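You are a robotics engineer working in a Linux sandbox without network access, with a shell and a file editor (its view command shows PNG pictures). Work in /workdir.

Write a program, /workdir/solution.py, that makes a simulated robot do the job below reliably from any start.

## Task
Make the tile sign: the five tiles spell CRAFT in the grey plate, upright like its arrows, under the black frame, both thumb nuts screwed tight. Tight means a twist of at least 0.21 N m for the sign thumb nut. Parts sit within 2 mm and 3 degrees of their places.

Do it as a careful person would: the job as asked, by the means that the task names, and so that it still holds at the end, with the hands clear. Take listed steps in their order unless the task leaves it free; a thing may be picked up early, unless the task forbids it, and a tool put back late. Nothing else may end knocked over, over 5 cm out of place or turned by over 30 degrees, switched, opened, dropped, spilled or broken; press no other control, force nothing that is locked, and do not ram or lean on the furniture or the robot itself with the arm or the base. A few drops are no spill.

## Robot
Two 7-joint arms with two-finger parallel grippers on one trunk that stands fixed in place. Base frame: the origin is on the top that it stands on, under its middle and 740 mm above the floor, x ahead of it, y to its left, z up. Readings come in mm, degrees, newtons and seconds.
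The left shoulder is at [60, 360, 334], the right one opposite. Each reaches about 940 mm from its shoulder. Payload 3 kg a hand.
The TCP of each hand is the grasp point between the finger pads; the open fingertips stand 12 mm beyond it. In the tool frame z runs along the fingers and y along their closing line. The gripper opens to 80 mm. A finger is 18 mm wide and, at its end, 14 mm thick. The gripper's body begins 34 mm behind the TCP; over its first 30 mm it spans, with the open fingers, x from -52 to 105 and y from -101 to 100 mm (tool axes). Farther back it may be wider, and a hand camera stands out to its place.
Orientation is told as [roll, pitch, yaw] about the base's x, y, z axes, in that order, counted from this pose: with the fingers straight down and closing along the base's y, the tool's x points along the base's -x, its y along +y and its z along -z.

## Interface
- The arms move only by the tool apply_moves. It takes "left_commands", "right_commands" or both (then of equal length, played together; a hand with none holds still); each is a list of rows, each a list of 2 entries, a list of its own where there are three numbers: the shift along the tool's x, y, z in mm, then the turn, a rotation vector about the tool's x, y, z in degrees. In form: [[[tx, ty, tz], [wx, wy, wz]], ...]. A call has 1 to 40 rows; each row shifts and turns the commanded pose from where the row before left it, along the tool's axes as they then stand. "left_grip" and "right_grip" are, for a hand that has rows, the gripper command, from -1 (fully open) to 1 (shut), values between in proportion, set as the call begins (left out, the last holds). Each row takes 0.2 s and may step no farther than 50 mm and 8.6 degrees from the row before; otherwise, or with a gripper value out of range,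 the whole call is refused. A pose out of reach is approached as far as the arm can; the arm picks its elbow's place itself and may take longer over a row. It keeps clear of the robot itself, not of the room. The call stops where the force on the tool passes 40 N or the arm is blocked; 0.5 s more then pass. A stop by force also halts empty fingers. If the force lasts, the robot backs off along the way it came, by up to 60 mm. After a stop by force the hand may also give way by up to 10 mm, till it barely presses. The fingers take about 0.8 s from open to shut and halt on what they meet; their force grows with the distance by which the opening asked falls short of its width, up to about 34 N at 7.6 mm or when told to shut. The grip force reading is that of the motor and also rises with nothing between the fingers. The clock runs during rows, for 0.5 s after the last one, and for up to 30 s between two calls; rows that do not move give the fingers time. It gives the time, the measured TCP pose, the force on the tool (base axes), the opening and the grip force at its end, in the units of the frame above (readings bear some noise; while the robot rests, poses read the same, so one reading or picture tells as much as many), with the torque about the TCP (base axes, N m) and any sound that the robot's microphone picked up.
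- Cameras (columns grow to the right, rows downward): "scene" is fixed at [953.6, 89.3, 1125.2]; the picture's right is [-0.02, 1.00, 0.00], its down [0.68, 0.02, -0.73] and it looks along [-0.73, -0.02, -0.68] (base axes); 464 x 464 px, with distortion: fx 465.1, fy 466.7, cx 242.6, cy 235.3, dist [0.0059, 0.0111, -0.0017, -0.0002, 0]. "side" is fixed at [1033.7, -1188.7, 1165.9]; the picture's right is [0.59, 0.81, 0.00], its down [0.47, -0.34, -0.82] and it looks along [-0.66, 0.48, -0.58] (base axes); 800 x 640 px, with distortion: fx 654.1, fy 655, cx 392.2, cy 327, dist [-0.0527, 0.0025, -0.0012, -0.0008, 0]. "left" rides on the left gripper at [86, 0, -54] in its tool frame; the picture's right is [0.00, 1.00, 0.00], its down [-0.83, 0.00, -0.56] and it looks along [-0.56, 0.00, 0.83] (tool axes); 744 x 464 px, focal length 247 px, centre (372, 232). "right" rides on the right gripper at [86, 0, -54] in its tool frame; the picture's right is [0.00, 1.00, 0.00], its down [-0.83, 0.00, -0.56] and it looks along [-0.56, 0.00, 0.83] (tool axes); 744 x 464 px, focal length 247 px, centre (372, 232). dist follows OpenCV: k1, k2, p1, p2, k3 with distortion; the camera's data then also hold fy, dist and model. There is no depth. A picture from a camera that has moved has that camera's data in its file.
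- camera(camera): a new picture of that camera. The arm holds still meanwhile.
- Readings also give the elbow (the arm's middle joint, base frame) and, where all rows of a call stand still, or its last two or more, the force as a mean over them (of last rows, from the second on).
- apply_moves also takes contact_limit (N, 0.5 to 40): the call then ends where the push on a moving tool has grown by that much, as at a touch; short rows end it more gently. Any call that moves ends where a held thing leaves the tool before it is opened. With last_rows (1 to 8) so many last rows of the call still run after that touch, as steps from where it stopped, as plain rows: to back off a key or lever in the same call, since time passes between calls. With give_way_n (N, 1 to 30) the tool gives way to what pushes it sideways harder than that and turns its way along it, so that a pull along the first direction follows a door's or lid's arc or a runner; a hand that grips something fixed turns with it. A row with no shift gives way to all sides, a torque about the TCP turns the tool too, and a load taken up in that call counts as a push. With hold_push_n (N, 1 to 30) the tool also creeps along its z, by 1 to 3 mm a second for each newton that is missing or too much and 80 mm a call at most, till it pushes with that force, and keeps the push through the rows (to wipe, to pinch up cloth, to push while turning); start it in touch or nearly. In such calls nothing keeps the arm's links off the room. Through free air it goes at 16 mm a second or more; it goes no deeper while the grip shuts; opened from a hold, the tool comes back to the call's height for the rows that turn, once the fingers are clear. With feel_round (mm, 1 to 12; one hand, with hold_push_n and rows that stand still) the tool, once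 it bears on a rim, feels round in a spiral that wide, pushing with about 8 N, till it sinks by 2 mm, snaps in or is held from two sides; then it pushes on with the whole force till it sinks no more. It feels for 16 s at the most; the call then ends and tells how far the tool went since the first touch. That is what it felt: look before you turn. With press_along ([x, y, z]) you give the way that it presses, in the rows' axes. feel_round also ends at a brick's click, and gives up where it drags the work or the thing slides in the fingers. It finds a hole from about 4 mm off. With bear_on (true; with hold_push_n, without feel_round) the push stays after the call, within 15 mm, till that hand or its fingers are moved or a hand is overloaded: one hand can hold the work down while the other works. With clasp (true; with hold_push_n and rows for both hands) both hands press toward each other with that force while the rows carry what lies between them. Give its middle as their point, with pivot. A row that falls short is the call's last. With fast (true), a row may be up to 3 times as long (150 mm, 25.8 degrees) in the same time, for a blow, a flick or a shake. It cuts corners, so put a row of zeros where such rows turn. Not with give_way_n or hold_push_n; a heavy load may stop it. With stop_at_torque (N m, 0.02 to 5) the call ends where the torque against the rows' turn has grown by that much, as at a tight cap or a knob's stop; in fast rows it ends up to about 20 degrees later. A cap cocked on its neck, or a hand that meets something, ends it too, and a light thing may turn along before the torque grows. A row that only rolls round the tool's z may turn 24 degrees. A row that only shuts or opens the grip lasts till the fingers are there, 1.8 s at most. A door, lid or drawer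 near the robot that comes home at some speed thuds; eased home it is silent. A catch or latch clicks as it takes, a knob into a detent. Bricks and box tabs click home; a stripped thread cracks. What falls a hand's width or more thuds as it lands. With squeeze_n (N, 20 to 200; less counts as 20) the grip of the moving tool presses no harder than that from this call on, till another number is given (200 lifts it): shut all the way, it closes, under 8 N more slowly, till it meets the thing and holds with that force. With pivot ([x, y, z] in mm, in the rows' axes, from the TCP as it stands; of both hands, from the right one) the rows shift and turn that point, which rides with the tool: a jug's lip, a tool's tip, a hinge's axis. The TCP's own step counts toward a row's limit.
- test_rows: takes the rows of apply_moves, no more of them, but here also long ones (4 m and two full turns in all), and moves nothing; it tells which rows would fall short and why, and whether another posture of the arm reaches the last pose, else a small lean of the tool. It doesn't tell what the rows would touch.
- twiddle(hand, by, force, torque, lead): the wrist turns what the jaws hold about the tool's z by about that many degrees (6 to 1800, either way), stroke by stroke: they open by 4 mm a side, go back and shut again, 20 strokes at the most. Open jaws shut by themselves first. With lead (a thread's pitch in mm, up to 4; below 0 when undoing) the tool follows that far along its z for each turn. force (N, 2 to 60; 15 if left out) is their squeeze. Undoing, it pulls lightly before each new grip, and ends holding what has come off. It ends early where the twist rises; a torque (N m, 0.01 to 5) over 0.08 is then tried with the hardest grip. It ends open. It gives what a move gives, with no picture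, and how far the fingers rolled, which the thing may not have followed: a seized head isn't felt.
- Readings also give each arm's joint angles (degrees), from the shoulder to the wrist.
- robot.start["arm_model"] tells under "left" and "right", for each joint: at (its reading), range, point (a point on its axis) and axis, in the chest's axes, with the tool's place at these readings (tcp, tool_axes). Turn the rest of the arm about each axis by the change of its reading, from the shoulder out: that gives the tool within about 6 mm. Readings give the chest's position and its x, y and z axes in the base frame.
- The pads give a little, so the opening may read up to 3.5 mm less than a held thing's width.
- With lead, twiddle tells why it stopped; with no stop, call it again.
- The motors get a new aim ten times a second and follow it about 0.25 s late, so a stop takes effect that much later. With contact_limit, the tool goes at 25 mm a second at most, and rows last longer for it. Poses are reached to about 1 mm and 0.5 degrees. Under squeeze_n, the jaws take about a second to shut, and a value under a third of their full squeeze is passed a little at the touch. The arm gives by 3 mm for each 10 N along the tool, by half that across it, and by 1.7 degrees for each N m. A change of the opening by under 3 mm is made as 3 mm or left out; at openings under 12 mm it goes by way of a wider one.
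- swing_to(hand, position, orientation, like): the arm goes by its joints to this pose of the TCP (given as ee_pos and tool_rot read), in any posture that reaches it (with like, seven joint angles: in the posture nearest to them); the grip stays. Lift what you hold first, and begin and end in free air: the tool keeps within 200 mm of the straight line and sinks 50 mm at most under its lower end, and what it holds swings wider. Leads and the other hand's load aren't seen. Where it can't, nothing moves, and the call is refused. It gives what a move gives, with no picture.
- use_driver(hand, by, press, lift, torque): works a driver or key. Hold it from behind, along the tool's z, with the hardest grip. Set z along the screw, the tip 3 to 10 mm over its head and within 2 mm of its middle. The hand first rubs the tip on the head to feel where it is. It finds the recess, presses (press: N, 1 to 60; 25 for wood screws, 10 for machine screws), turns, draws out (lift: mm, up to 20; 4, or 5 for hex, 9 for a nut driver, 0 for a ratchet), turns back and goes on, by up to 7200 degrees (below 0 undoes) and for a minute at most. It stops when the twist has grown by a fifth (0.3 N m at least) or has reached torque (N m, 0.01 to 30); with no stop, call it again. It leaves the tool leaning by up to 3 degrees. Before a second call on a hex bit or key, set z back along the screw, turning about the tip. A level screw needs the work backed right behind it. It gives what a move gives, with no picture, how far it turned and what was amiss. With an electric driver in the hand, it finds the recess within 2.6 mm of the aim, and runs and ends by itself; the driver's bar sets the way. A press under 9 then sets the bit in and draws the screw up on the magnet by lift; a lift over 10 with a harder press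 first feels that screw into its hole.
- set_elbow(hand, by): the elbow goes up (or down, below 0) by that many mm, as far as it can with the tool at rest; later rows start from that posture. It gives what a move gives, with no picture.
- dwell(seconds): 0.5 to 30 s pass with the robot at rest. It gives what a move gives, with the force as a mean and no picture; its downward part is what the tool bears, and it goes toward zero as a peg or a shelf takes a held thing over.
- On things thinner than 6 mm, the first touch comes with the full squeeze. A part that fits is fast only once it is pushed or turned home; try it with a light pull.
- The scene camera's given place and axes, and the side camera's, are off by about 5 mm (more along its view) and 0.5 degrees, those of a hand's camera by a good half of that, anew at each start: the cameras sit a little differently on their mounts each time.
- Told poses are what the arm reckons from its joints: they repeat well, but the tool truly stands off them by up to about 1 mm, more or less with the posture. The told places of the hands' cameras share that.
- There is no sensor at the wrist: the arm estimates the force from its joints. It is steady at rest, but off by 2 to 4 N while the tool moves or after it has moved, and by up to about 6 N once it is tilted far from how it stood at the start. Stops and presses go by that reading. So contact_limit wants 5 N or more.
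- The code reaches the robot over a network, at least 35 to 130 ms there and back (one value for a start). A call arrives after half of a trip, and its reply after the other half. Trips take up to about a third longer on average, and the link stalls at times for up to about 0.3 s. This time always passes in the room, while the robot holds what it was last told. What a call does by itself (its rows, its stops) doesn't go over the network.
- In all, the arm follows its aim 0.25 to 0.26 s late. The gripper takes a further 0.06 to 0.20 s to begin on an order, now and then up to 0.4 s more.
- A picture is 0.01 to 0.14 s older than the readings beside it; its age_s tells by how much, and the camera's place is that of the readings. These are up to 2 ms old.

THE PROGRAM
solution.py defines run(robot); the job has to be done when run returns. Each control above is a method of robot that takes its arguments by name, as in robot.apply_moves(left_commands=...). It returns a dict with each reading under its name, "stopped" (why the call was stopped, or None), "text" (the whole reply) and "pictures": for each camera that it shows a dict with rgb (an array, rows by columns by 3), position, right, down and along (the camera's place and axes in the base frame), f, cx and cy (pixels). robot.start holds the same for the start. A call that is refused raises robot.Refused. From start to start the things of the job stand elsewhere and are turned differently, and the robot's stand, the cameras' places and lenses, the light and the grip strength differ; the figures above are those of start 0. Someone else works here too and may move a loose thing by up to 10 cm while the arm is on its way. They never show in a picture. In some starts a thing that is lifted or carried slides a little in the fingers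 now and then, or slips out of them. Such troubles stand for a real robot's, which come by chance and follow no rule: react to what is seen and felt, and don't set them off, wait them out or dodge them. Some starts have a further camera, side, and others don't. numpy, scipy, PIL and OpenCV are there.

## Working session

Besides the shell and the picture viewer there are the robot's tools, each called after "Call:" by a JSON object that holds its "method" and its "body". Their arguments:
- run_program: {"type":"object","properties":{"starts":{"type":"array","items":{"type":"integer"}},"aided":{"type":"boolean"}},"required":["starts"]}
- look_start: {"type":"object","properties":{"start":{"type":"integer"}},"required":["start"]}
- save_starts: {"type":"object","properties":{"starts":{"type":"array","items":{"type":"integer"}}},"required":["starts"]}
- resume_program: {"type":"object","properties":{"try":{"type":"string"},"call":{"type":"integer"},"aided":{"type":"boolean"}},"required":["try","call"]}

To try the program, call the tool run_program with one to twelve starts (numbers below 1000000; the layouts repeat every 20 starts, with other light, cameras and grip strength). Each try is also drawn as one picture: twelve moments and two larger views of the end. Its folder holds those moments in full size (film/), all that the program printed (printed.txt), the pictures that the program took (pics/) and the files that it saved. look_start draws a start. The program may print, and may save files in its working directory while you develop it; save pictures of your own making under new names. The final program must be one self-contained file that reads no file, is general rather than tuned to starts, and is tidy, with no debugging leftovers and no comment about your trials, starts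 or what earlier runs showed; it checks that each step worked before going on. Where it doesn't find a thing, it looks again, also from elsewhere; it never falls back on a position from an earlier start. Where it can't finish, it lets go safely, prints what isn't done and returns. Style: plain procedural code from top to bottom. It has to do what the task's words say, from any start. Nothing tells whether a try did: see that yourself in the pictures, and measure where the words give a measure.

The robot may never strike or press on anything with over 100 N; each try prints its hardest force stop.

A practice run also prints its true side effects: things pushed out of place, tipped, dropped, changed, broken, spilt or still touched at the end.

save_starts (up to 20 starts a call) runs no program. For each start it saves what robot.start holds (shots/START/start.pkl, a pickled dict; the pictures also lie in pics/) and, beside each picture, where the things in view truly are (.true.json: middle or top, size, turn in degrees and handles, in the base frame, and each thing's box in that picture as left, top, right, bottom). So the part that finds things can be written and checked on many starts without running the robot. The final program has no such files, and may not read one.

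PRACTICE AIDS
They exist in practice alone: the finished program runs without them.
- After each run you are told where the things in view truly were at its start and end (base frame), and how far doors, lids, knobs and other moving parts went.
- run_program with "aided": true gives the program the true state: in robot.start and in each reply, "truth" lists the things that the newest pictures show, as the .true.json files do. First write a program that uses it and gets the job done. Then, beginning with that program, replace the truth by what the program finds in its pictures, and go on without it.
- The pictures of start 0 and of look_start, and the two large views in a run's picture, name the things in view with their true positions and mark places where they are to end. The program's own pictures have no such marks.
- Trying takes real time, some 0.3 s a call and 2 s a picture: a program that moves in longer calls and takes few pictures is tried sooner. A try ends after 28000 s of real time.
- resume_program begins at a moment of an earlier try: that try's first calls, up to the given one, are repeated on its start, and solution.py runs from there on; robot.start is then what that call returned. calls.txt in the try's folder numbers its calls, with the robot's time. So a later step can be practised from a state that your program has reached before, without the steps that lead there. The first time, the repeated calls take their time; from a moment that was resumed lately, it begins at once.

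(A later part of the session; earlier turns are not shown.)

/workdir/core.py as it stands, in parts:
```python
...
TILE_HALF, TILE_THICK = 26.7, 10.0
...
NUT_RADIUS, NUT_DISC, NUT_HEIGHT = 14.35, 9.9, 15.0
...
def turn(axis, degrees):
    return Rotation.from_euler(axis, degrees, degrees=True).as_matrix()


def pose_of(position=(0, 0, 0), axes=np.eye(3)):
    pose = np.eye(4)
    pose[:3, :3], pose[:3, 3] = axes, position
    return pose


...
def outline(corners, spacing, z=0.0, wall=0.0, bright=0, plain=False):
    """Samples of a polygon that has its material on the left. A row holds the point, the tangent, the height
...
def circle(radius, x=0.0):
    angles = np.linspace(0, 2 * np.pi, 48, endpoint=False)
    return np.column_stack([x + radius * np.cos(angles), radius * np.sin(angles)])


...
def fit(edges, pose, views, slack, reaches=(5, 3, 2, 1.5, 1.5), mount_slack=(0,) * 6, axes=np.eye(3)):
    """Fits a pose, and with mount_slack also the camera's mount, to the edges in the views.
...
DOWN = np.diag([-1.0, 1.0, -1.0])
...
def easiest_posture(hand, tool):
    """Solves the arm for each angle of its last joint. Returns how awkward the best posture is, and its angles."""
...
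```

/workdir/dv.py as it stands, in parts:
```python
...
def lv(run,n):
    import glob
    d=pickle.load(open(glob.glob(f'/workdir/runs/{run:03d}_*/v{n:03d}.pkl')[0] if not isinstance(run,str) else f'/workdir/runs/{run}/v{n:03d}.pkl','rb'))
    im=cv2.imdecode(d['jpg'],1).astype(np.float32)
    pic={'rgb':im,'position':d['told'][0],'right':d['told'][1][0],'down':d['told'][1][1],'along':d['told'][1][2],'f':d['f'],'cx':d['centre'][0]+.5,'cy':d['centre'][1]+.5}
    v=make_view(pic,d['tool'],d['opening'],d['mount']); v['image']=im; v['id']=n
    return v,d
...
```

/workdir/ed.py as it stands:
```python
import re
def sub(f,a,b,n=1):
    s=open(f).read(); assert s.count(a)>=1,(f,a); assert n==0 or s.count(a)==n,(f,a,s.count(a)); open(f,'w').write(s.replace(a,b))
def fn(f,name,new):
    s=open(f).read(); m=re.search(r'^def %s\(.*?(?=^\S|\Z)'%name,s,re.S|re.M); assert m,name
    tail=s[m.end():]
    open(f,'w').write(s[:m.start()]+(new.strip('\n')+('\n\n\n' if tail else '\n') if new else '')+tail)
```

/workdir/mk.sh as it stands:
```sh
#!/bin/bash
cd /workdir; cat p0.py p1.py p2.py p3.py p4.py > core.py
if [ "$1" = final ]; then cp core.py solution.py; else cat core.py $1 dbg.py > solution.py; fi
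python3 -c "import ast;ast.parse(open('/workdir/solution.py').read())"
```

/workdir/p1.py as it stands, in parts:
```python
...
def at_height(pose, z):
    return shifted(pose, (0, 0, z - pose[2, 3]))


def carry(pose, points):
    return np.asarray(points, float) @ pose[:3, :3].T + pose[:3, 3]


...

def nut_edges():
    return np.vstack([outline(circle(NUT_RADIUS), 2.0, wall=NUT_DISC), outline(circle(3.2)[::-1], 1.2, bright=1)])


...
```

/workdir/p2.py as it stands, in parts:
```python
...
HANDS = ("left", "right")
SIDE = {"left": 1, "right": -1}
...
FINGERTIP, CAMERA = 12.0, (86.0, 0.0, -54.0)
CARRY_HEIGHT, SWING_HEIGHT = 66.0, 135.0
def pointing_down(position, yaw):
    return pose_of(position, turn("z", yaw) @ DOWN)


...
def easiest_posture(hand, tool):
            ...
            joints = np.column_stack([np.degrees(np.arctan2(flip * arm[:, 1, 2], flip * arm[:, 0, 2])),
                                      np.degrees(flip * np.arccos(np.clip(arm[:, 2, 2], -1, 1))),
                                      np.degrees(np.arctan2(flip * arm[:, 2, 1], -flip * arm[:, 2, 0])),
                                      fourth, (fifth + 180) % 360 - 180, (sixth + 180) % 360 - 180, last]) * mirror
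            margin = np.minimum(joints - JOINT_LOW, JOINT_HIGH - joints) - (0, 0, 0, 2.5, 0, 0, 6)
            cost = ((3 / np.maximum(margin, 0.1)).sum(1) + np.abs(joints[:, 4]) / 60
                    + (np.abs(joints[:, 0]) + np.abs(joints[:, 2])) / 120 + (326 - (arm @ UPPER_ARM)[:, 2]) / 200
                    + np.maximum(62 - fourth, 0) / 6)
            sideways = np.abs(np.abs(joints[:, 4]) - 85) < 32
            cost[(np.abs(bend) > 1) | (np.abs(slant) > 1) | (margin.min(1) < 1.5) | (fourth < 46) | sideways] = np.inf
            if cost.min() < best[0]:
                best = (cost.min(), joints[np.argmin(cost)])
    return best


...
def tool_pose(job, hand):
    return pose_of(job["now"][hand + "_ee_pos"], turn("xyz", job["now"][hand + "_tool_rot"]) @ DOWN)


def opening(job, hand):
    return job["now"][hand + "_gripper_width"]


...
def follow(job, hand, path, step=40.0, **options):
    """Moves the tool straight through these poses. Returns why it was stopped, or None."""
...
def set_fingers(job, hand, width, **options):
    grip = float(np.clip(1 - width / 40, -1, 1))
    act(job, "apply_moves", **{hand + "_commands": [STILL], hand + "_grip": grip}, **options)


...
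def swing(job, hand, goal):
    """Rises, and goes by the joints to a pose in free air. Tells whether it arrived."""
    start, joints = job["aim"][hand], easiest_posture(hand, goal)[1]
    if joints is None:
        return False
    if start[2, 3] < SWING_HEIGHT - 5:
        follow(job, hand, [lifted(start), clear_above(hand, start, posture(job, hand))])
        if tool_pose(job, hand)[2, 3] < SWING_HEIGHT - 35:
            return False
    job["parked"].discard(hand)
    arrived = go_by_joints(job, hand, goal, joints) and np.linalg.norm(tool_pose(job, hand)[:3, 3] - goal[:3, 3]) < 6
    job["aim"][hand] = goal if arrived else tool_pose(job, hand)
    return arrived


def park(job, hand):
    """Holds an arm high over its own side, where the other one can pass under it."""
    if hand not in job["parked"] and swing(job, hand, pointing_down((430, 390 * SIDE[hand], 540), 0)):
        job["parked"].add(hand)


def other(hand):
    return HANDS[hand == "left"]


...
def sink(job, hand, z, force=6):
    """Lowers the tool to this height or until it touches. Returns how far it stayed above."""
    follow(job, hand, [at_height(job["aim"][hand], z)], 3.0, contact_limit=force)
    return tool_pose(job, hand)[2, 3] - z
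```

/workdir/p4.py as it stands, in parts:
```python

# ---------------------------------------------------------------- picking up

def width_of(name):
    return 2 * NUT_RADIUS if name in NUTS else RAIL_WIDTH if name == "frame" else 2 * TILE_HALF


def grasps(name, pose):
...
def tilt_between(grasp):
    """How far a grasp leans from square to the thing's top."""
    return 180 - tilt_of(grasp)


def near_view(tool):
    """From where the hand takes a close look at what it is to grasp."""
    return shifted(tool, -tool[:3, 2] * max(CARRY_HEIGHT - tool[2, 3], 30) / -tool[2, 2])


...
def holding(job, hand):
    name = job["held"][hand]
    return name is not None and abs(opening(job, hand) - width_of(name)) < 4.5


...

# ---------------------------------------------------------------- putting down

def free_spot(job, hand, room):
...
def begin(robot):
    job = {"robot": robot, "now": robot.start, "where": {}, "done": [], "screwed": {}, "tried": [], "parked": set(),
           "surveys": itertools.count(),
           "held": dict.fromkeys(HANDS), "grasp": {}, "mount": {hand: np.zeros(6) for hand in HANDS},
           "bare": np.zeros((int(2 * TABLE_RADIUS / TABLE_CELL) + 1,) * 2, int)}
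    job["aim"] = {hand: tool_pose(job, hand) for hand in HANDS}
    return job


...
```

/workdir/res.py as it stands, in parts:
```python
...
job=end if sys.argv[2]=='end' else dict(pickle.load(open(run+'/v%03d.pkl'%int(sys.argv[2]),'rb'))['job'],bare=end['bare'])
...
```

View /workdir/v/a.png

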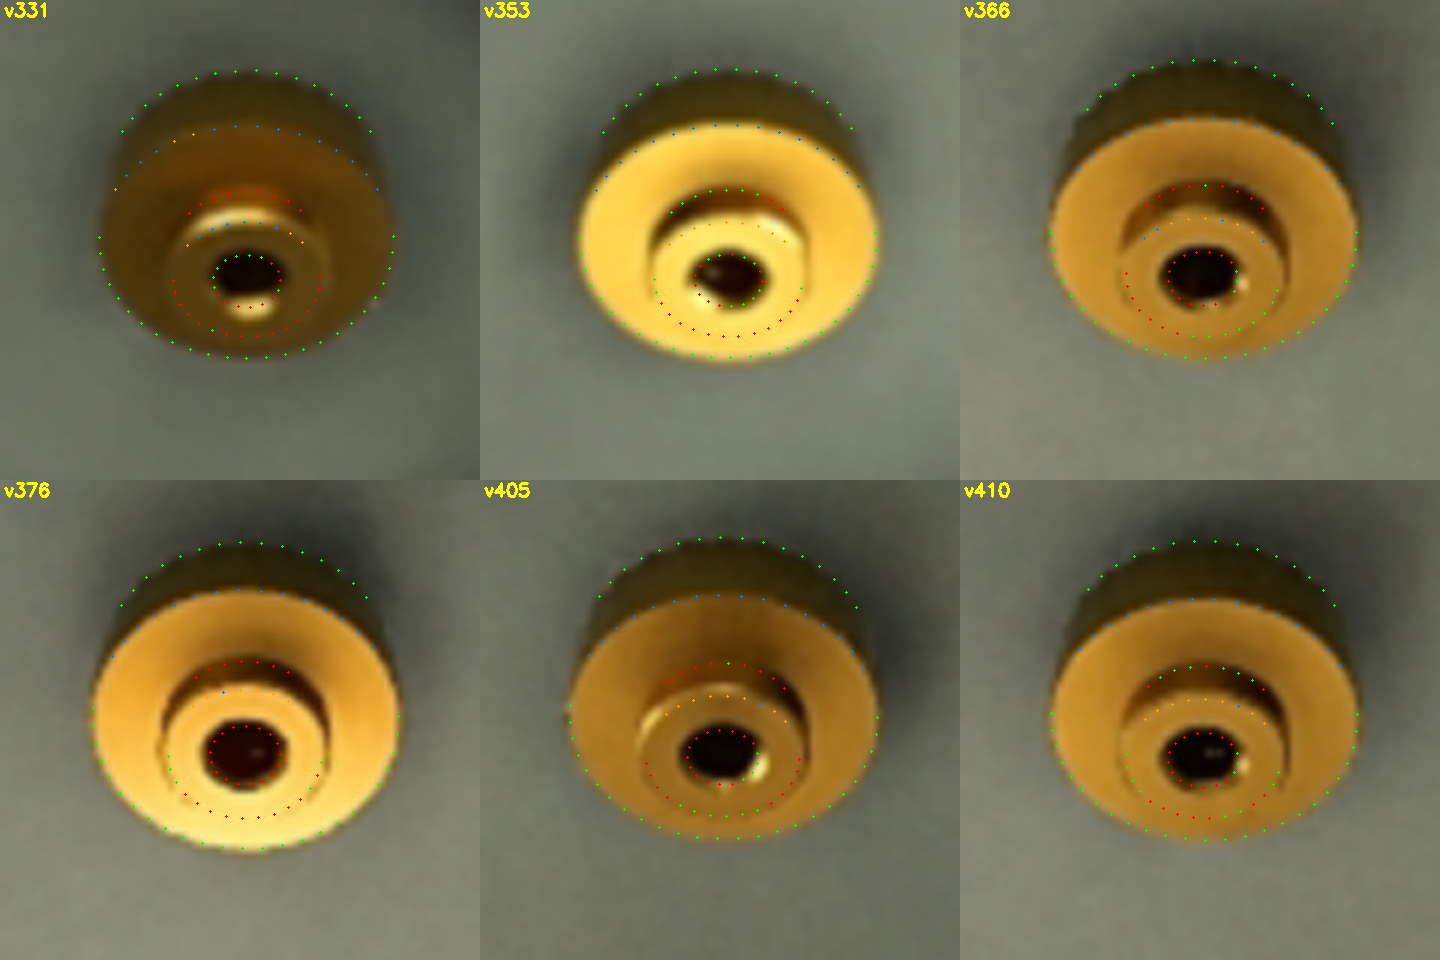

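```bash
cd /workdir && cat > t70.py <<'EOF'
from dv import *
def under(rb,h,rh,hh):
    return np.vstack([outline(circle(NUT_RADIUS), 2.0, wall=NUT_DISC), outline(circle(rb), 2.0, h, wall=h), outline(circle(rh)[::-1], 1.2, hh, bright=1)])
start={331:(424.2,-199.7,10),353:(526.4,160.2,10),366:(572,196,10),376:(572,196,10),405:(523.5,160.1,10),410:(523.5,160.1,10),415:(523.5,160.1,10),418:(523.5,160.1,10),371:(572,196,10),379:(572,196,10),382:(572,196,10)}
vs={n:lv('036_start129',n)[0] for n in start}
res=[]
for rb in (7.6,7.9,8.2):
  for h in (3.5,4.2,5):
    for rh in (3.3,3.6,3.9):
      for hh in (3.8,4.4,5):
        s=[fit(under(rb,h,rh,hh),pose_of(p),[vs[n]],(4,4,4,0,0,0),(4,2,1.5))[2] for n,p in start.items()]
        res.append((round(float(np.mean(s)),3),rb,h,rh,hh,np.round(s,2).tolist()))
for r in sorted(res,reverse=True)[:8]: print(r)
EOF
python3 t70.py
```

```text
(0.844, 7.9, 4.2, 3.6, 3.8, [0.85, 0.8, 0.83, 0.86, 0.92, 0.8, 0.82, 0.97, 0.81, 0.86, 0.74])
(0.841, 7.9, 4.2, 3.3, 3.8, [0.85, 0.78, 0.85, 0.79, 0.92, 0.8, 0.85, 0.87, 0.88, 0.92, 0.73])
(0.832, 7.6, 5, 3.3, 3.8, [0.85, 0.74, 0.8, 0.76, 0.9, 0.8, 0.85, 0.9, 0.88, 0.89, 0.77])
(0.831, 7.6, 4.2, 3.6, 3.8, [0.85, 0.74, 0.78, 0.76, 0.85, 0.83, 0.75, 0.94, 0.85, 0.79, 1.0])
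(0.829, 7.9, 5, 3.3, 3.8, [0.85, 0.79, 0.8, 0.79, 0.88, 0.8, 0.81, 0.94, 0.81, 0.92, 0.73])
(0.829, 7.9, 4.2, 3.3, 4.4, [0.9, 0.76, 0.85, 0.74, 0.9, 0.8, 0.85, 0.85, 0.85, 0.89, 0.73])
(0.827, 7.9, 4.2, 3.6, 4.4, [0.8, 0.74, 0.8, 0.95, 0.8, 0.76, 0.89, 0.91, 0.89, 0.81, 0.74])
(0.826, 7.6, 5, 3.6, 3.8, [0.85, 0.78, 0.74, 0.82, 0.9, 0.79, 0.75, 0.97, 0.81, 0.9, 0.78])
```

```bash
cd /workdir && cat > t71.py <<'EOF'
from dv import *
res=[]
for x in (400,450,500,550):
  for z in (180,220,260):
    for y in (-100,-50,0,50,100):
     for az in (-30,0,30):
      for el in (0,):
        base=turn('z',az)@turn('x',90-el)   # z toward -y
        for roll in range(0,360,45):
            A=pose_of((x,y,z),base@turn('z',roll))
            a=easiest_posture('left',A)
            if not np.isfinite(a[0]): continue
            for r2 in (90,-90):
                B=A@pose_of((0,0,16),DOWN@turn('z',r2))
                b=easiest_posture('right',B)
                if np.isfinite(b[0]): res.append((round(a[0]+b[0],2),x,y,z,az,el,roll,r2,np.round(a[1]).astype(int).tolist(),np.round(b[1]).astype(int).tolist(),np.round(A[:3,0],1).tolist(),np.round(B[:3,0],1).tolist()))
res.sort()
print(len(res))
for r in res[:14]: print(r)
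print()
for r in [r for r in res if r[2]==0 and r[4]==0][:10]: print(r)
EOF
time python3 t71.py
```

```text
2834
(np.float64(5.34), 550, -100, 260, -30, 0, 180, -90, [-17, 55, 56, 98, 53, 66, -36], [9, 5, 4, 147, 130, 71, 21], [-0.9, 0.5, 0.0], [0.0, 0.0, 1.0])
(np.float64(5.34), 550, -100, 260, -30, 0, 225, -90, [-17, 55, 56, 98, 53, 66, -81], [9, 5, 4, 147, 130, 71, -24], [-0.6, 0.4, -0.7], [-0.6, 0.4, 0.7])
(np.float64(5.35), 550, -100, 260, -30, 0, 135, 90, [-17, 55, 56, 98, 53, 66, 9], [9, 5, 4, 147, 130, 71, -114], [-0.6, 0.4, 0.7], [-0.6, 0.4, -0.7])
(np.float64(5.35), 550, -100, 260, -30, 0, 270, -90, [-17, 55, 56, 98, 53, 66, -126], [9, 5, 4, 147, 130, 71, -69], [-0.0, -0.0, -1.0], [-0.9, 0.5, 0.0])
(np.float64(5.36), 550, -100, 260, -30, 0, 90, 90, [-17, 55, 56, 98, 53, 66, 54], [9, 5, 4, 147, 130, 71, -69], [0.0, 0.0, 1.0], [-0.9, 0.5, 0.0])
(np.float64(5.38), 550, -100, 260, -30, 0, 135, -90, [-17, 55, 56, 98, 53, 66, 9], [9, 5, 4, 147, 130, 71, 66], [-0.6, 0.4, 0.7], [0.6, -0.4, 0.7])
(np.float64(5.38), 550, -100, 260, -30, 0, 180, 90, [-17, 55, 56, 98, 53, 66, -36], [9, 5, 4, 147, 130, 71, -159], [-0.9, 0.5, 0.0], [-0.0, -0.0, -1.0])
(np.float64(5.41), 550, 100, 260, 30, 0, 135, 90, [13, 6, 2, 145, 131, 70, -24], [-20, 57, 58, 98, 50, 66, -80], [-0.6, -0.4, 0.7], [-0.6, -0.4, -0.7])
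(np.float64(5.42), 550, -100, 260, -30, 0, 315, -90, [-17, 55, 56, 98, 53, 66, -171], [9, 5, 4, 147, 130, 71, -114], [0.6, -0.4, -0.7], [-0.6, 0.4, -0.7])
(np.float64(5.42), 550, 100, 260, 30, 0, 90, 90, [13, 6, 2, 145, 131, 70, 21], [-20, 57, 58, 98, 50, 66, -34], [0.0, 0.0, 1.0], [-0.9, -0.5, 0.0])
(np.float64(5.43), 550, 100, 260, 30, 0, 180, 90, [13, 6, 2, 145, 131, 70, -69], [-20, 57, 58, 98, 50, 66, -124], [-0.9, -0.5, 0.0], [0.0, -0.0, -1.0])
(np.float64(5.43), 550, 100, 260, 30, 0, 225, -90, [13, 6, 2, 145, 131, 70, -114], [-20, 57, 58, 98, 50, 66, 10], [-0.6, -0.4, -0.7], [-0.6, -0.4, 0.7])
(np.float64(5.44), 550, 100, 260, 30, 0, 180, -90, [13, 6, 2, 145, 131, 70, -69], [-20, 57, 58, 98, 50, 66, 56], [-0.9, -0.5, 0.0], [0.0, 0.0, 1.0])
(np.float64(5.45), 550, -100, 220, -30, 0, 180, -90, [-15, 58, 52, 97, 53, 67, -39], [9, 11, 4, 146, 130, 75, 16], [-0.9, 0.5, 0.0], [0.0, 0.0, 1.0])

(np.float64(6.55), 400, 0, 180, 0, 0, 90, 90, [48, 18, -22, 148, 118, 89, 16], [62, 20, -37, 150, 118, 94, -72], [0.0, 0.0, 1.0], [-1.0, 0.0, 0.0])
(np.float64(6.55), 400, 0, 180, 0, 0, 135, 90, [48, 18, -22, 148, 118, 89, -28], [62, 20, -37, 150, 118, 94, -117], [-0.7, 0.0, 0.7], [-0.7, -0.0, -0.7])
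(np.float64(6.55), 400, 0, 180, 0, 0, 180, -90, [48, 18, -22, 148, 118, 89, -74], [62, 20, -37, 150, 118, 94, 18], [-1.0, 0.0, 0.0], [0.0, 0.0, 1.0])
(np.float64(6.55), 400, 0, 180, 0, 0, 225, -90, [48, 18, -22, 148, 118, 89, -118], [62, 20, -37, 150, 118, 94, -27], [-0.7, -0.0, -0.7], [-0.7, 0.0, 0.7])
(np.float64(6.57), 400, 0, 180, 0, 0, 45, 90, [48, 18, -22, 148, 118, 89, 62], [62, 20, -37, 150, 118, 94, -27], [0.7, 0.0, 0.7], [-0.7, 0.0, 0.7])
(np.float64(6.58), 400, 0, 180, 0, 0, 135, -90, [48, 18, -22, 148, 118, 89, -28], [62, 20, -37, 150, 118, 94, 63], [-0.7, 0.0, 0.7], [0.7, 0.0, 0.7])
(np.float64(6.59), 400, 0, 180, 0, 0, 180, 90, [48, 18, -22, 148, 118, 89, -74], [62, 20, -37, 150, 118, 94, -162], [-1.0, 0.0, 0.0], [0.0, -0.0, -1.0])
(np.float64(6.59), 400, 0, 180, 0, 0, 270, -90, [48, 18, -22, 148, 118, 89, -164], [62, 20, -37, 150, 118, 94, -72], [-0.0, -0.0, -1.0], [-1.0, 0.0, 0.0])
(np.float64(6.71), 450, 0, 180, 0, 0, 90, 90, [50, 23, -27, 141, 117, 91, 21], [61, 26, -40, 142, 118, 97, -68], [0.0, 0.0, 1.0], [-1.0, 0.0, 0.0])
(np.float64(6.71), 450, 0, 180, 0, 0, 135, 90, [50, 23, -27, 141, 117, 91, -24], [61, 26, -40, 142, 118, 97, -112], [-0.7, 0.0, 0.7], [-0.7, -0.0, -0.7])
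real	0m3.457s
user	0m3.390s
sys	0m0.102s
```

```bash
cd /workdir && cat res.py && cat > e72.py <<'EOF'
from ed import *
# models
sub('p1.py','''def nut_edges():
    return np.vstack([outline(circle(NUT_RADIUS), 2.0, wall=NUT_DISC), outline(circle(3.2)[::-1], 1.2, bright=1)])
''','''def nut_edges(flipped=False):
    disc = outline(circle(NUT_RADIUS), 2.0, wall=NUT_DISC)
    if flipped:
        return np.vstack([disc, outline(circle(7.9), 2.0, 4.2, wall=4.2), outline(circle(3.5)[::-1], 1.2, 4, bright=1)])
    return np.vstack([disc, outline(circle(3.2)[::-1], 1.2, bright=1)])
''')
sub('p2.py','''    follow(job, hand, [at_height(job["aim"][hand], z)], 3.0, contact_limit=force)''','''    follow(job, hand, [at_height(job["aim"][hand], z)], 2.0, contact_limit=force)''')
sub('p2.py','''        if tool_pose(job, hand)[2, 3] < SWING_HEIGHT - 35:
''','''        if tool_pose(job, hand)[2, 3] < SWING_HEIGHT - 35 or job["held"][hand] and not holding(job, hand):
''')
sub('p4.py','''max(CARRY_HEIGHT - tool[2, 3], 30) / -tool[2, 2])''','''max(CARRY_HEIGHT - tool[2, 3], 30) / max(-tool[2, 2], 0.5))''')
sub('p4.py','''# ---------------------------------------------------------------- putting down
''','''def turn_over(job, hand):
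    """Holds a flipped tile or nut out to the other hand, which takes it from the far side, with its fingers
    crosswise. Returns the hand that has it then."""
    name, taker, wide = job["held"][hand], other(hand), width_of(job["held"][hand]) + 24
    middle, offer = pointing_down(MEETING, 0), pose_of(MEETING, turn("XZ", (90 * SIDE[hand],) * 2))
    if tilt_between(job["grasp"][hand]) > 5 or not swing(job, hand, middle):
        return hand
    far_face = carry(np.linalg.inv(job["grasp"][hand]), (0, 0, -TILE_THICK))
    take = offer @ pose_of(far_face + (0, 0, FINGERTIP - 8.5), DOWN @ turn("z", 90 * SIDE[hand]))
    set_fingers(job, taker, wide)
    if swing(job, hand, offer) and holding(job, hand) and swing(job, taker, take @ pose_of((0, 0, -60))):
        if follow(job, taker, [take], 5.0, contact_limit=12) is None:
            set_fingers(job, taker, 0)
        if abs(opening(job, taker) - width_of(name)) < 4.5:
            hand, taker = taker, hand
            job["held"][hand], job["held"][taker] = name, None
            job["grasp"][hand] = pointing_down((0, 0, FINGERTIP - 8.5), 0)
            job["flipped"] ^= {name}
        set_fingers(job, taker, wide)
        follow(job, taker, [job["aim"][taker] @ pose_of((0, 0, -70))], 15.0)
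    park(job, taker)
    swing(job, hand, middle)
    return hand


# ---------------------------------------------------------------- putting down
''')
sub('p4.py','''# ---------------------------------------------------------------- picking up

''','''# ---------------------------------------------------------------- picking up

MEETING = (480.0, 0.0, 220.0)


''')
sub('p4.py','"tried": [], "parked": set(),\n           "surveys"','"tried": [], "parked": set(),\n           "flipped": set(), "surveys"')
EOF
python3 e72.py && ./mk.sh && cat > t72.py <<'EOF'
from dv import *
for hand in HANDS:
    offer = pose_of(MEETING, turn("XZ", (90 * SIDE[hand],) * 2))
    print(offer[:3,:3].round(1).T.tolist(), easiest_posture(hand,offer), easiest_posture(hand,pointing_down(MEETING,0)))
    for s in (1,-1):
        take = offer @ pose_of((0,0,16), DOWN @ turn("z", s*90 * SIDE[hand]))
        print('  ',s,take[:3,0].round(1),easiest_posture(other(hand),take@pose_of((0,0,-60))))
EOF
python3 t72.py
```

```text
# usage: res.py RUN (end | viewcall) [code]  -> builds a solution.py that resumes
import sys,pickle,glob,base64,zlib,subprocess
run=glob.glob('/workdir/runs/%03d_*'%int(sys.argv[1]))[0] if sys.argv[1].isdigit() else '/workdir/runs/'+sys.argv[1]
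end=pickle.load(open(run+'/job.pkl','rb'))
job=end if sys.argv[2]=='end' else dict(pickle.load(open(run+'/v%03d.pkl'%int(sys.argv[2]),'rb'))['job'],bare=end['bare'])
code=sys.argv[3] if len(sys.argv)>3 else 'work(job)'
blob=base64.b64encode(zlib.compress(pickle.dumps(job))).decode()
open('/workdir/x_res.py','w').write(f'''

def run(robot):
    import pickle,base64,zlib
    job=begin(robot) if 'left_ee_pos' in robot.start else begin(type('R',(),dict(start=robot.dwell(seconds=0.5))))
    job['robot']=robot
    job.update(pickle.loads(zlib.decompress(base64.b64decode("{blob}"))))
'''+''.join('    '+l+'\n' for l in code.split('\n')))
subprocess.run(['/workdir/mk.sh','x_res.py'])
[[0.0, 0.0, 1.0], [-1.0, 0.0, 0.0], [0.0, -1.0, 0.0]] (np.float64(3.4546906125037773), array([ 63.51,  22.95, -42.41, 138.08, 117.57,  93.1 ,  28.5 ])) (np.float64(0.7236293136266321), array([ 41.26,   9.  ,  -0.66, 124.8 ,   0.14,  46.2 ,  40.5 ]))
   1 [-1. -0.  0.] (np.float64(3.747098515712029), array([-67.76,  73.5 ,  80.52, 144.34,  52.22,  24.01, -52.5 ]))
   -1 [ 1. -0. -0.] (np.float64(4.444655975367478), array([ -72.88,   94.65,   75.46,  148.36,   -0.25,   13.91, -195.  ]))
[[0.0, -0.0, 1.0], [1.0, 0.0, -0.0], [0.0, 1.0, 0.0]] (np.float64(3.454690612503777), array([ 63.51,  22.95, -42.41, 138.08, 117.57,  93.1 ,  28.5 ])) (np.float64(0.7236293136266372), array([ 41.26,   9.  ,  -0.66, 124.8 ,   0.14,  46.2 ,  40.5 ]))
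   1 [-1.  0.  0.] (np.float64(3.747098515712029), array([-67.76,  73.5 ,  80.52, 144.34,  52.22,  24.01, -52.5 ]))
   -1 [ 1.  0. -0.] (np.float64(4.444655975367479), array([ -72.88,   94.65,   75.46,  148.36,   -0.25,   13.91, -195.  ]))
```

```bash
cd /workdir && cat > e73.py <<'EOF'
from ed import *
sub('p2.py','''            sideways = np.abs(np.abs(joints[:, 4]) - 85) < 32
''','''            sideways = (np.abs(np.abs(joints[:, 4]) - 85) < 32) & (tool[2, 2] < -0.2)
''')
EOF
python3 e73.py && ./mk.sh && python3 t72.py; ./lg 036_start126 150 | sed -n '/>bring  C/,/>lay_tile/p' | tail -8; ./lg 036_start126 150 | grep -n "REFUSED" | head -3; ls runs/036_start126/v0*.pkl | head -14
```

```text
[[0.0, 0.0, 1.0], [-1.0, 0.0, 0.0], [0.0, -1.0, 0.0]] (np.float64(2.494965041167624), array([  1.18,  18.65,  20.92, 136.63, 106.65,  75.35,  22.5 ])) (np.float64(0.7236293136266321), array([ 41.26,   9.  ,  -0.66, 124.8 ,   0.14,  46.2 ,  40.5 ]))
   1 [-1. -0.  0.] (np.float64(2.4855919007340033), array([ 23.39,  15.24, -12.2 , 141.22, 101.89,  88.19, -66.  ]))
   -1 [ 1. -0. -0.] (np.float64(4.444655975367478), array([ -72.88,   94.65,   75.46,  148.36,   -0.25,   13.91, -195.  ]))
[[0.0, -0.0, 1.0], [1.0, 0.0, -0.0], [0.0, 1.0, 0.0]] (np.float64(2.494965041167624), array([  1.18,  18.65,  20.92, 136.63, 106.65,  75.35,  22.5 ])) (np.float64(0.7236293136266372), array([ 41.26,   9.  ,  -0.66, 124.8 ,   0.14,  46.2 ,  40.5 ]))
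   1 [-1.  0.  0.] (np.float64(2.485591900734004), array([ 23.39,  15.24, -12.2 , 141.22, 101.89,  88.19, -66.  ]))
   -1 [ 1.  0. -0.] (np.float64(4.444655975367479), array([ -72.88,   94.65,   75.46,  148.36,   -0.25,   13.91, -195.  ]))
  #28 63s r apply T[289.4 287.7 66.1|-2.1 t0.1] w66.0 q [70 44  1 93 -1 42 73] F [0.9, -0.2, -0.1] M0.16 G0  
  spot  C v29 [289.   287.17  21.38] 25 = P[291.2 287.5 24.2|-3.4 t0.0] 
  #31 64s r apply T[291.0 287.2 66.1|-3.4 t0.0] w66.0 q [70 44  1 93 -1 42 74] F [0.5, 0.9, 0.8] M0.05 G0  
  #33 66s r apply T[290.9 287.6 41.8|-3.4 t0.0] w66.0 q [70 47  1 92 -1 40 74] F [0.2, -0.7, 0.6] M0.22 G0  
  #34 67s r apply T[291.0 287.5 28.1|-3.4 t0.0] w66.0 q [70 49  1 92 -1 39 74] F [-0.2, 0.0, -0.4] M0.12 G0  
  #35 68s r apply T[291.1 287.5 28.1|-3.4 t0.0] w53.3 q [70 49  1 92 -1 39 74] F [-0.4, 0.0, -0.4] M0.12 G41 [] 
 pick_up  = (right True) 
 >lay_tile  right
runs/036_start126/v003.pkl
runs/036_start126/v005.pkl
runs/036_start126/v008.pkl
runs/036_start126/v010.pkl
runs/036_start126/v012.pkl
runs/036_start126/v014.pkl
runs/036_start126/v017.pkl
runs/036_start126/v019.pkl
runs/036_start126/v021.pkl
runs/036_start126/v023.pkl
runs/036_start126/v029.pkl
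runs/036_start126/v038.pkl
runs/036_start126/v048.pkl
runs/036_start126/v056.pkl
```

```bash
cd /workdir && python3 res.py 036_start126 29 'job["tried"].clear()
job["where"]["C"]=pose_of((291.2,287.5,24.2),turn("z",-3.4))
for name in ("C","second nut"):
    hand,_=pick_up(job,name)
    hand=turn_over(job,hand)
    print("holder",hand,job["flipped"])
    look(job,hand)
    set_down(job,hand)
    p=job["where"][name]
    look(job,hand)
    for yaw,z in ((40,66),(-50,66),(120,135),(0,300)):
        if travel(job,hand,pointing_down((*p[:2,3],z),yaw)): look(job,hand)
for hand in HANDS: park(job,hand)'
```

```text
(no output)
```

Call:
{"method": "resume_program", "body": {"try": "036_start126", "call": 29, "aided": true}}

```text
start 126: the program ran to its end; ended at 188 s after 88 calls; force stops 0; side effects: none; picture: runs/037_start126/film.png
truly, at the start (base frame, mm): sign plate middle [435.0, 12.0, 19.0], turned 100.0 degrees; purple letter tile middle [262.0, -245.0, 20.0], turned 68.0 degrees; green letter tile middle [228.0, -328.0, 20.0], turned 158.0 degrees; yellow letter tile middle [345.0, -279.0, 20.0], turned 68.0 degrees; red letter tile middle [290.0, 288.0, 20.0], turned -3.0 degrees; blue letter tile middle [295.0, 378.0, 20.0], turned 87.0 degrees; sign frame middle [266.0, 18.0, 23.0], turned 82.0 degrees; sign thumb nut middle [332.0, -368.0, 16.0], turned -37.0 degrees; sign thumb nut middle [421.0, 298.0, 16.0], turned 47.0 degrees; right tile board middle [338.0, 330.0, 8.0], turned 87.0 degrees; left tile board middle [286.0, -304.0, 8.0], turned 68.0 degrees; frame rest board middle [266.0, 18.0, 10.0], turned 82.0 degrees
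truly, at the end (base frame, mm): 
truly, parts that move: first print browser page turns from -55 (shut) to 55 (open) degrees: -44 at the start, -44 to -44 on the way, -44 at the end; second print browser page turns from -55 (shut) to 55 (open) degrees: -36 at the start, -36 to -36 on the way, -36 at the end
                                                                                                                                                                                                                                                                                                                                                                                                                                                                                                                                                                                                                                                                                                                                                                                                                                                                                                                                                                                                                                                                                                                                                                                                                                                                                                                                                                                                                                                                                                                                                                                                                                                                                                                                                                                                                                                                                                                                                                                                                                                                                                                                                                       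                                                                                                                                                                                                                                                                                                                                                                                                   
END [] {} 88 calls 135 s
```

```bash
cd /workdir && ./lg 037_start126 200 | grep -v "fit \|spot"; ls runs/037_start126/*.pkl
```

```text
>pick_up  C
 choose_grasp  C = (right T[0.0 0.0 3.5|-0.0 t0.0] True) 
 #2 64s r apply T[289.4 287.6 66.0|-2.1 t0.0] w66.0 q [70 44  1 93 -1 42 73] F [0.9, -0.2, 0.0] M0.16 G0  
 #4 65s r apply T[290.5 287.0 66.0|-3.4 t0.0] w66.0 q [70 44  1 93 -1 42 74] F [0.1, 0.1, 0.0] M0.04 G0  
 #7 67s r apply T[292.2 287.8 65.9|-3.4 t0.0] w66.0 q [70 45  1 93 -1 42 74] F [-0.5, -1.0, -0.9] M0.08 G0  
 #9 68s r apply T[292.0 287.4 41.9|-3.4 t0.0] w66.0 q [70 47  1 92 -1 40 74] F [0.3, 1.1, 0.5] M0.16 G0  
 #10 70s r apply T[291.8 287.1 27.8|-3.4 t0.0] w66.0 q [70 49  1 92 -1 39 74] F [1.0, -0.2, 0.2] M0.00 G0  
 #11 71s r apply T[291.8 287.1 27.8|-3.4 t0.0] w53.3 q [70 49  1 92 -1 39 74] F [1.0, 0.0, 0.3] M0.01 G41 [] 
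pick_up  = (right True) 
>turn_over  right
 #12 72s r apply T[322.9 256.6 134.7|-3.4 t0.0] w53.3 q [66 35  1 99 -1 46 71] F [0.3, 0.2, 0.3] M-0.10 G40  
 #13 74s r swing T[480.3 -0.2 219.7|-0.3 t0.1] w53.3 q [ 45   9  -5 125   1  46  40] F [0.5, -0.5, 0.6] M0.05 G40  
 #14 75s l apply T[430.1 389.7 539.6|0.2 t0.2] w80.0 q [ -4 -32   0 119   0  93  -4] F [1.3, -0.3, -0.3] M0.07 G0  
solution.py:1031: UserWarning: Gimbal lock detected. Setting third angle to zero since it is not possible to uniquely determine all angles.
  if swing(job, hand, offer) and holding(job, hand) and swing(job, taker, take @ pose_of((0, 0, -60))):
 #15 78s r swing T[480.0 -0.6 219.5|-90.1 t90.0] w53.3 q [  2  18  20 137 107  76  22] F [0.3, -0.3, -5.7] M-0.12 G41  
 #16 81s l swing P[479.8 76.4 219.9|179.8 t89.9] w80.0 q [ 18  15  -7 141 101  87 -66] F [-0.7, 0.2, -0.5] M0.34 G0  
 #17 84s l apply P[479.5 16.1 220.3|179.8 t89.9] w80.0 q [ 25  17  -6 138 109  83 -66] F [-0.7, 0.2, -2.7] M0.27 G0  
 #18 86s l apply P[479.9 17.7 220.7|179.8 t89.9] w53.3 q [ 25  17  -6 138 108  83 -66] F [-0.6, 0.7, -0.3] M0.42 G41 [] 
 #19 87s r apply T[480.0 0.1 220.1|-89.9 t89.9] w77.2 q [  2  18  20 137 107  75  23] F [0.3, -0.7, -5.8] M-0.03 G0  
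 #20 88s r apply T[480.0 -70.1 220.2|-89.9 t89.9] w77.2 q [ -4  16  16 141  99  81  23] F [1.6, -2.2, -4.1] M-0.09 G0  
 #21 91s r swing T[429.8 -390.5 539.7|-0.1 t0.1] w77.2 q [ -5 -32   0 119   0  93  -5] F [-0.8, 1.4, 0.2] M-0.02 G0  
 #22 95s l swing T[479.9 0.3 219.6|-0.2 t0.1] w53.3 q [ 47   9  -6 125   1  46  40] F [-0.4, 0.5, -2.3] M-0.02 G41  
turn_over  = left 
holder left {'C'}
>set_down  left
 #25 98s l apply T[530.3 125.3 66.0|-0.1 t0.1] w53.3 q [ 30  24  -3 132   3  24  24] F [0.3, 0.4, -0.1] M0.06 G42  
 #26 99s l apply T[530.8 125.1 29.6|-0.2 t0.2] w53.3 q [ 30  30  -3 130   4  20  24] F [0.8, -0.1, 0.1] M0.17 G41  
  #27 102s l apply T[530.4 125.1 14.2|-0.1 t0.1] w53.3 q [ 30  32  -2 130   4  19  24] F [0.6, -1.4, -0.3] M0.17 G41  STOP row 10 (left hand): touch was asked; the commanded pose now l
 sink  left 10.50 = 3.70 
 #28 103s l apply T[530.4 125.1 14.1|-0.1 t0.1] w65.1 q [ 30  32  -2 130   4  19  24] F [0.7, -1.3, -0.8] M0.18 G0  
 #29 104s l apply T[530.1 125.6 66.4|-0.1 t0.1] w65.1 q [ 30  24  -3 132   3  24  24] F [0.2, -1.1, -1.2] M0.04 G0  
set_down  = None 
#32 106s l apply T[530.6 125.1 66.3|39.9 t0.1] w65.1 q [ 38  24 -11 131  11  25  59] F [0.4, -1.3, 0.1] M0.08 G0  
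#34 108s l apply T[530.0 125.8 135.1|39.9 t0.1] w65.1 q [ 40  15 -13 132   6  33  62] F [0.5, 0.0, -1.7] M0.01 G0  
#35 110s l swing T[530.3 124.8 134.8|-50.0 t0.2] w65.1 q [ 23  15   3 132  -1  33 -22] F [1.0, -0.2, 0.6] M0.09 G0  
#37 112s l apply T[530.8 125.0 65.8|-49.9 t0.0] w65.1 q [ 24  24   3 132  -3  24 -22] F [1.0, -0.6, 0.1] M0.17 G0  
#39 113s l apply T[530.1 125.3 135.5|-49.9 t0.0] w65.1 q [ 23  14   4 132  -2  33 -22] F [1.3, 0.3, -1.8] M0.05 G0  
#40 118s l swing T[530.7 125.1 134.9|119.9 t0.1] w65.1 q [ -18   21   44  131  -25   36 -196] F [-0.4, -0.8, -0.2] M-0.09 G0  
#42 124s l swing T[530.4 124.6 299.7|-0.1 t0.3] w65.1 q [ -6  -2  33 125   1  56  26] F [1.0, 0.3, -1.5] M0.02 G0  
>pick_up  second nut
 choose_grasp  second nut = (left T[0.0 0.0 3.0|-120.0 t0.0] True) 
 #45 125s l apply T[530.3 124.8 300.4|-0.1 t0.3] w41.2 q [ -6  -2  33 125   1  56  26] F [1.1, 0.4, -1.6] M-0.07 G0  
 #46 128s l swing T[343.2 -366.7 134.9|-119.8 t0.2] w41.2 q [ 67  57   2  59  -2  64 -50] F [1.2, -1.1, -0.7] M0.07 G0  
 #48 129s l apply T[327.1 -375.2 65.9|-119.8 t0.2] w41.2 q [ 68  64   3  56  -3  59 -49] F [1.1, -0.5, -0.8] M0.06 G0  
 #51 131s l apply T[332.0 -368.3 65.9|-119.7 t0.2] w41.2 q [ 68  63   3  59  -3  58 -49] F [0.2, -0.1, -0.5] M0.05 G0  
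 #53 132s l apply T[332.3 -368.3 39.5|-119.8 t0.2] w41.2 q [ 68  66   3  57  -3  57 -49] F [-0.9, -0.3, 1.1] M0.18 G0  
 #54 133s l apply T[332.3 -368.1 24.7|-119.8 t0.2] w41.2 q [ 68  68   3  56  -3  56 -49] F [0.3, -1.7, 0.5] M0.28 G0  
 #55 134s l apply T[332.4 -368.2 24.9|-119.8 t0.2] w28.8 q [ 68  68   3  56  -3  56 -49] F [0.6, -2.0, 0.8] M0.28 G41 [] 
pick_up  = (left True) 
>turn_over  left
 #56 136s l apply T[340.5 -363.6 134.9|-119.7 t0.1] w28.8 q [ 66  56   4  61  -4  63 -49] F [0.6, -0.3, -2.5] M0.02 G41  
 #57 139s l swing T[479.7 0.1 219.8|0.1 t0.1] w28.8 q [ 42   9  -2 125   0  46  41] F [0.9, -1.6, -1.3] M0.08 G41  
 #58 140s r apply T[430.1 -390.1 539.4|-0.1 t0.1] w53.3 q [ -5 -32   0 119   0  93  -5] F [-0.2, 0.1, 0.9] M0.17 G0  
 #59 143s l swing P[480.2 -0.2 220.5|90.3 t90.0] w28.8 q [  3  18  19 137 107  76  23] F [-0.1, -1.1, -1.9] M0.15 G41  
 #60 146s r swing P[480.2 -76.2 219.0|-180.0 t89.8] w53.3 q [ 22  16 -11 141 102  88 -66] F [1.2, -1.0, -4.4] M0.00 G0  
 #61 149s r apply P[480.0 -16.0 219.4|-180.0 t89.9] w53.3 q [ 26  17  -7 138 109  84 -66] F [0.4, -1.7, -3.4] M-0.12 G0  
 #62 150s r apply P[480.0 -16.1 219.5|-180.0 t89.9] w28.8 q [ 26  17  -7 138 109  84 -66] F [-0.2, -2.5, -2.6] M-0.16 G41 [] 
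 #63 152s l apply T[480.0 -0.3 220.0|90.3 t90.0] w52.7 q [  3  18  19 137 107  76  23] F [-0.3, -0.8, -1.5] M0.16 G0  
 #64 153s l apply P[480.0 69.9 220.0|90.2 t90.0] w52.7 q [ -2  16  14 141 100  82  23] F [0.3, -1.3, -1.5] M0.05 G0  
 #65 156s l swing T[430.3 390.3 539.9|0.2 t0.2] w52.7 q [ -5 -32   0 119   0  93  -4] F [0.4, -1.9, -0.6] M0.00 G0  
 #66 160s r swing T[480.3 -0.2 219.6|-0.2 t0.1] w28.8 q [ 42   9  -1 125   0  46  41] F [-0.8, 1.1, 0.2] M-0.14 G41  
turn_over  = right 
holder right {'second nut', 'C'}
>set_down  right
 #69 164s r apply T[459.1 -235.2 66.3|-0.2 t0.1] w28.8 q [ 25  13  -6 152   6  15  13] F [0.4, -1.0, 0.0] M0.06 G41  
 #70 165s r apply T[459.3 -234.9 34.3|-0.2 t0.1] w28.8 q [ 23  19  -4 151   8  10  11] F [1.1, 1.8, 0.3] M-0.03 G41  
  #71 167s r apply T[459.6 -235.2 15.3|-0.2 t0.1] w28.8 q [ 22  23  -3 150   9   7  11] F [-0.3, 0.0, 1.2] M0.12 G41  
 sink  right 15.50 = -0.20 
 #72 168s r apply T[459.7 -235.2 15.8|-0.2 t0.1] w40.9 q [ 22  23  -3 150   9   7  11] F [-0.3, -0.3, 1.2] M0.07 G0  
 #73 170s r apply T[458.9 -235.1 66.4|-0.2 t0.1] w40.9 q [ 25  13  -6 152   6  15  13] F [-0.3, 0.8, 0.6] M-0.07 G0  
set_down  = None 
#76 172s r apply T[459.1 -234.9 66.0|40.2 t0.0] w40.9 q [ 16  13   1 152  -1  15 -22] F [0.8, -0.1, -0.5] M0.10 G0  
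#78 173s r apply T[459.0 -235.9 135.6|40.0 t0.1] w40.9 q [ 16   0   2 153   0  26 -23] F [-0.3, -0.1, -0.6] M0.09 G0  
#79 176s r swing T[459.2 -235.5 135.3|-49.8 t0.2] w40.9 q [ 16   0   1 153  -1  26  68] F [-0.9, -0.2, 0.1] M-0.09 G0  
#81 177s r apply T[459.4 -235.4 65.9|-49.8 t0.2] w40.9 q [ 16  13   1 152  -2  15  69] F [1.0, 0.4, 0.0] M0.21 G0  
#83 178s r apply T[459.8 -235.1 135.5|-49.8 t0.3] w40.9 q [ 16   0   2 153  -1  26  68] F [1.2, -0.9, 1.2] M-0.09 G0  
#84 183s r swing T[459.5 -235.4 134.6|120.0 t0.3] w40.9 q [  14    1    4  153    0   27 -103] F [0.6, -0.2, 0.7] M-0.02 G0  
#86 186s r swing T[459.6 -235.3 300.2|-0.0 t0.0] w40.9 q [ 13 -20   4 145   2  55  16] F [-1.0, 0.5, -0.3] M-0.01 G0  
#88 188s r swing T[429.6 -389.8 539.9|0.0 t0.1] w40.9 q [ -4 -32   0 119   0  93  -4] F [0.9, 0.3, 0.1] M-0.02 G0  
END [] {} 88 calls 135 s
runs/037_start126/job.pkl
runs/037_start126/v005.pkl
runs/037_start126/v023.pkl
runs/037_start126/v030.pkl
runs/037_start126/v033.pkl
runs/037_start126/v038.pkl
runs/037_start126/v041.pkl
runs/037_start126/v043.pkl
runs/037_start126/v049.pkl
runs/037_start126/v067.pkl
runs/037_start126/v074.pkl
runs/037_start126/v077.pkl
runs/037_start126/v082.pkl
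runs/037_start126/v085.pkl
runs/037_start126/v087.pkl
```

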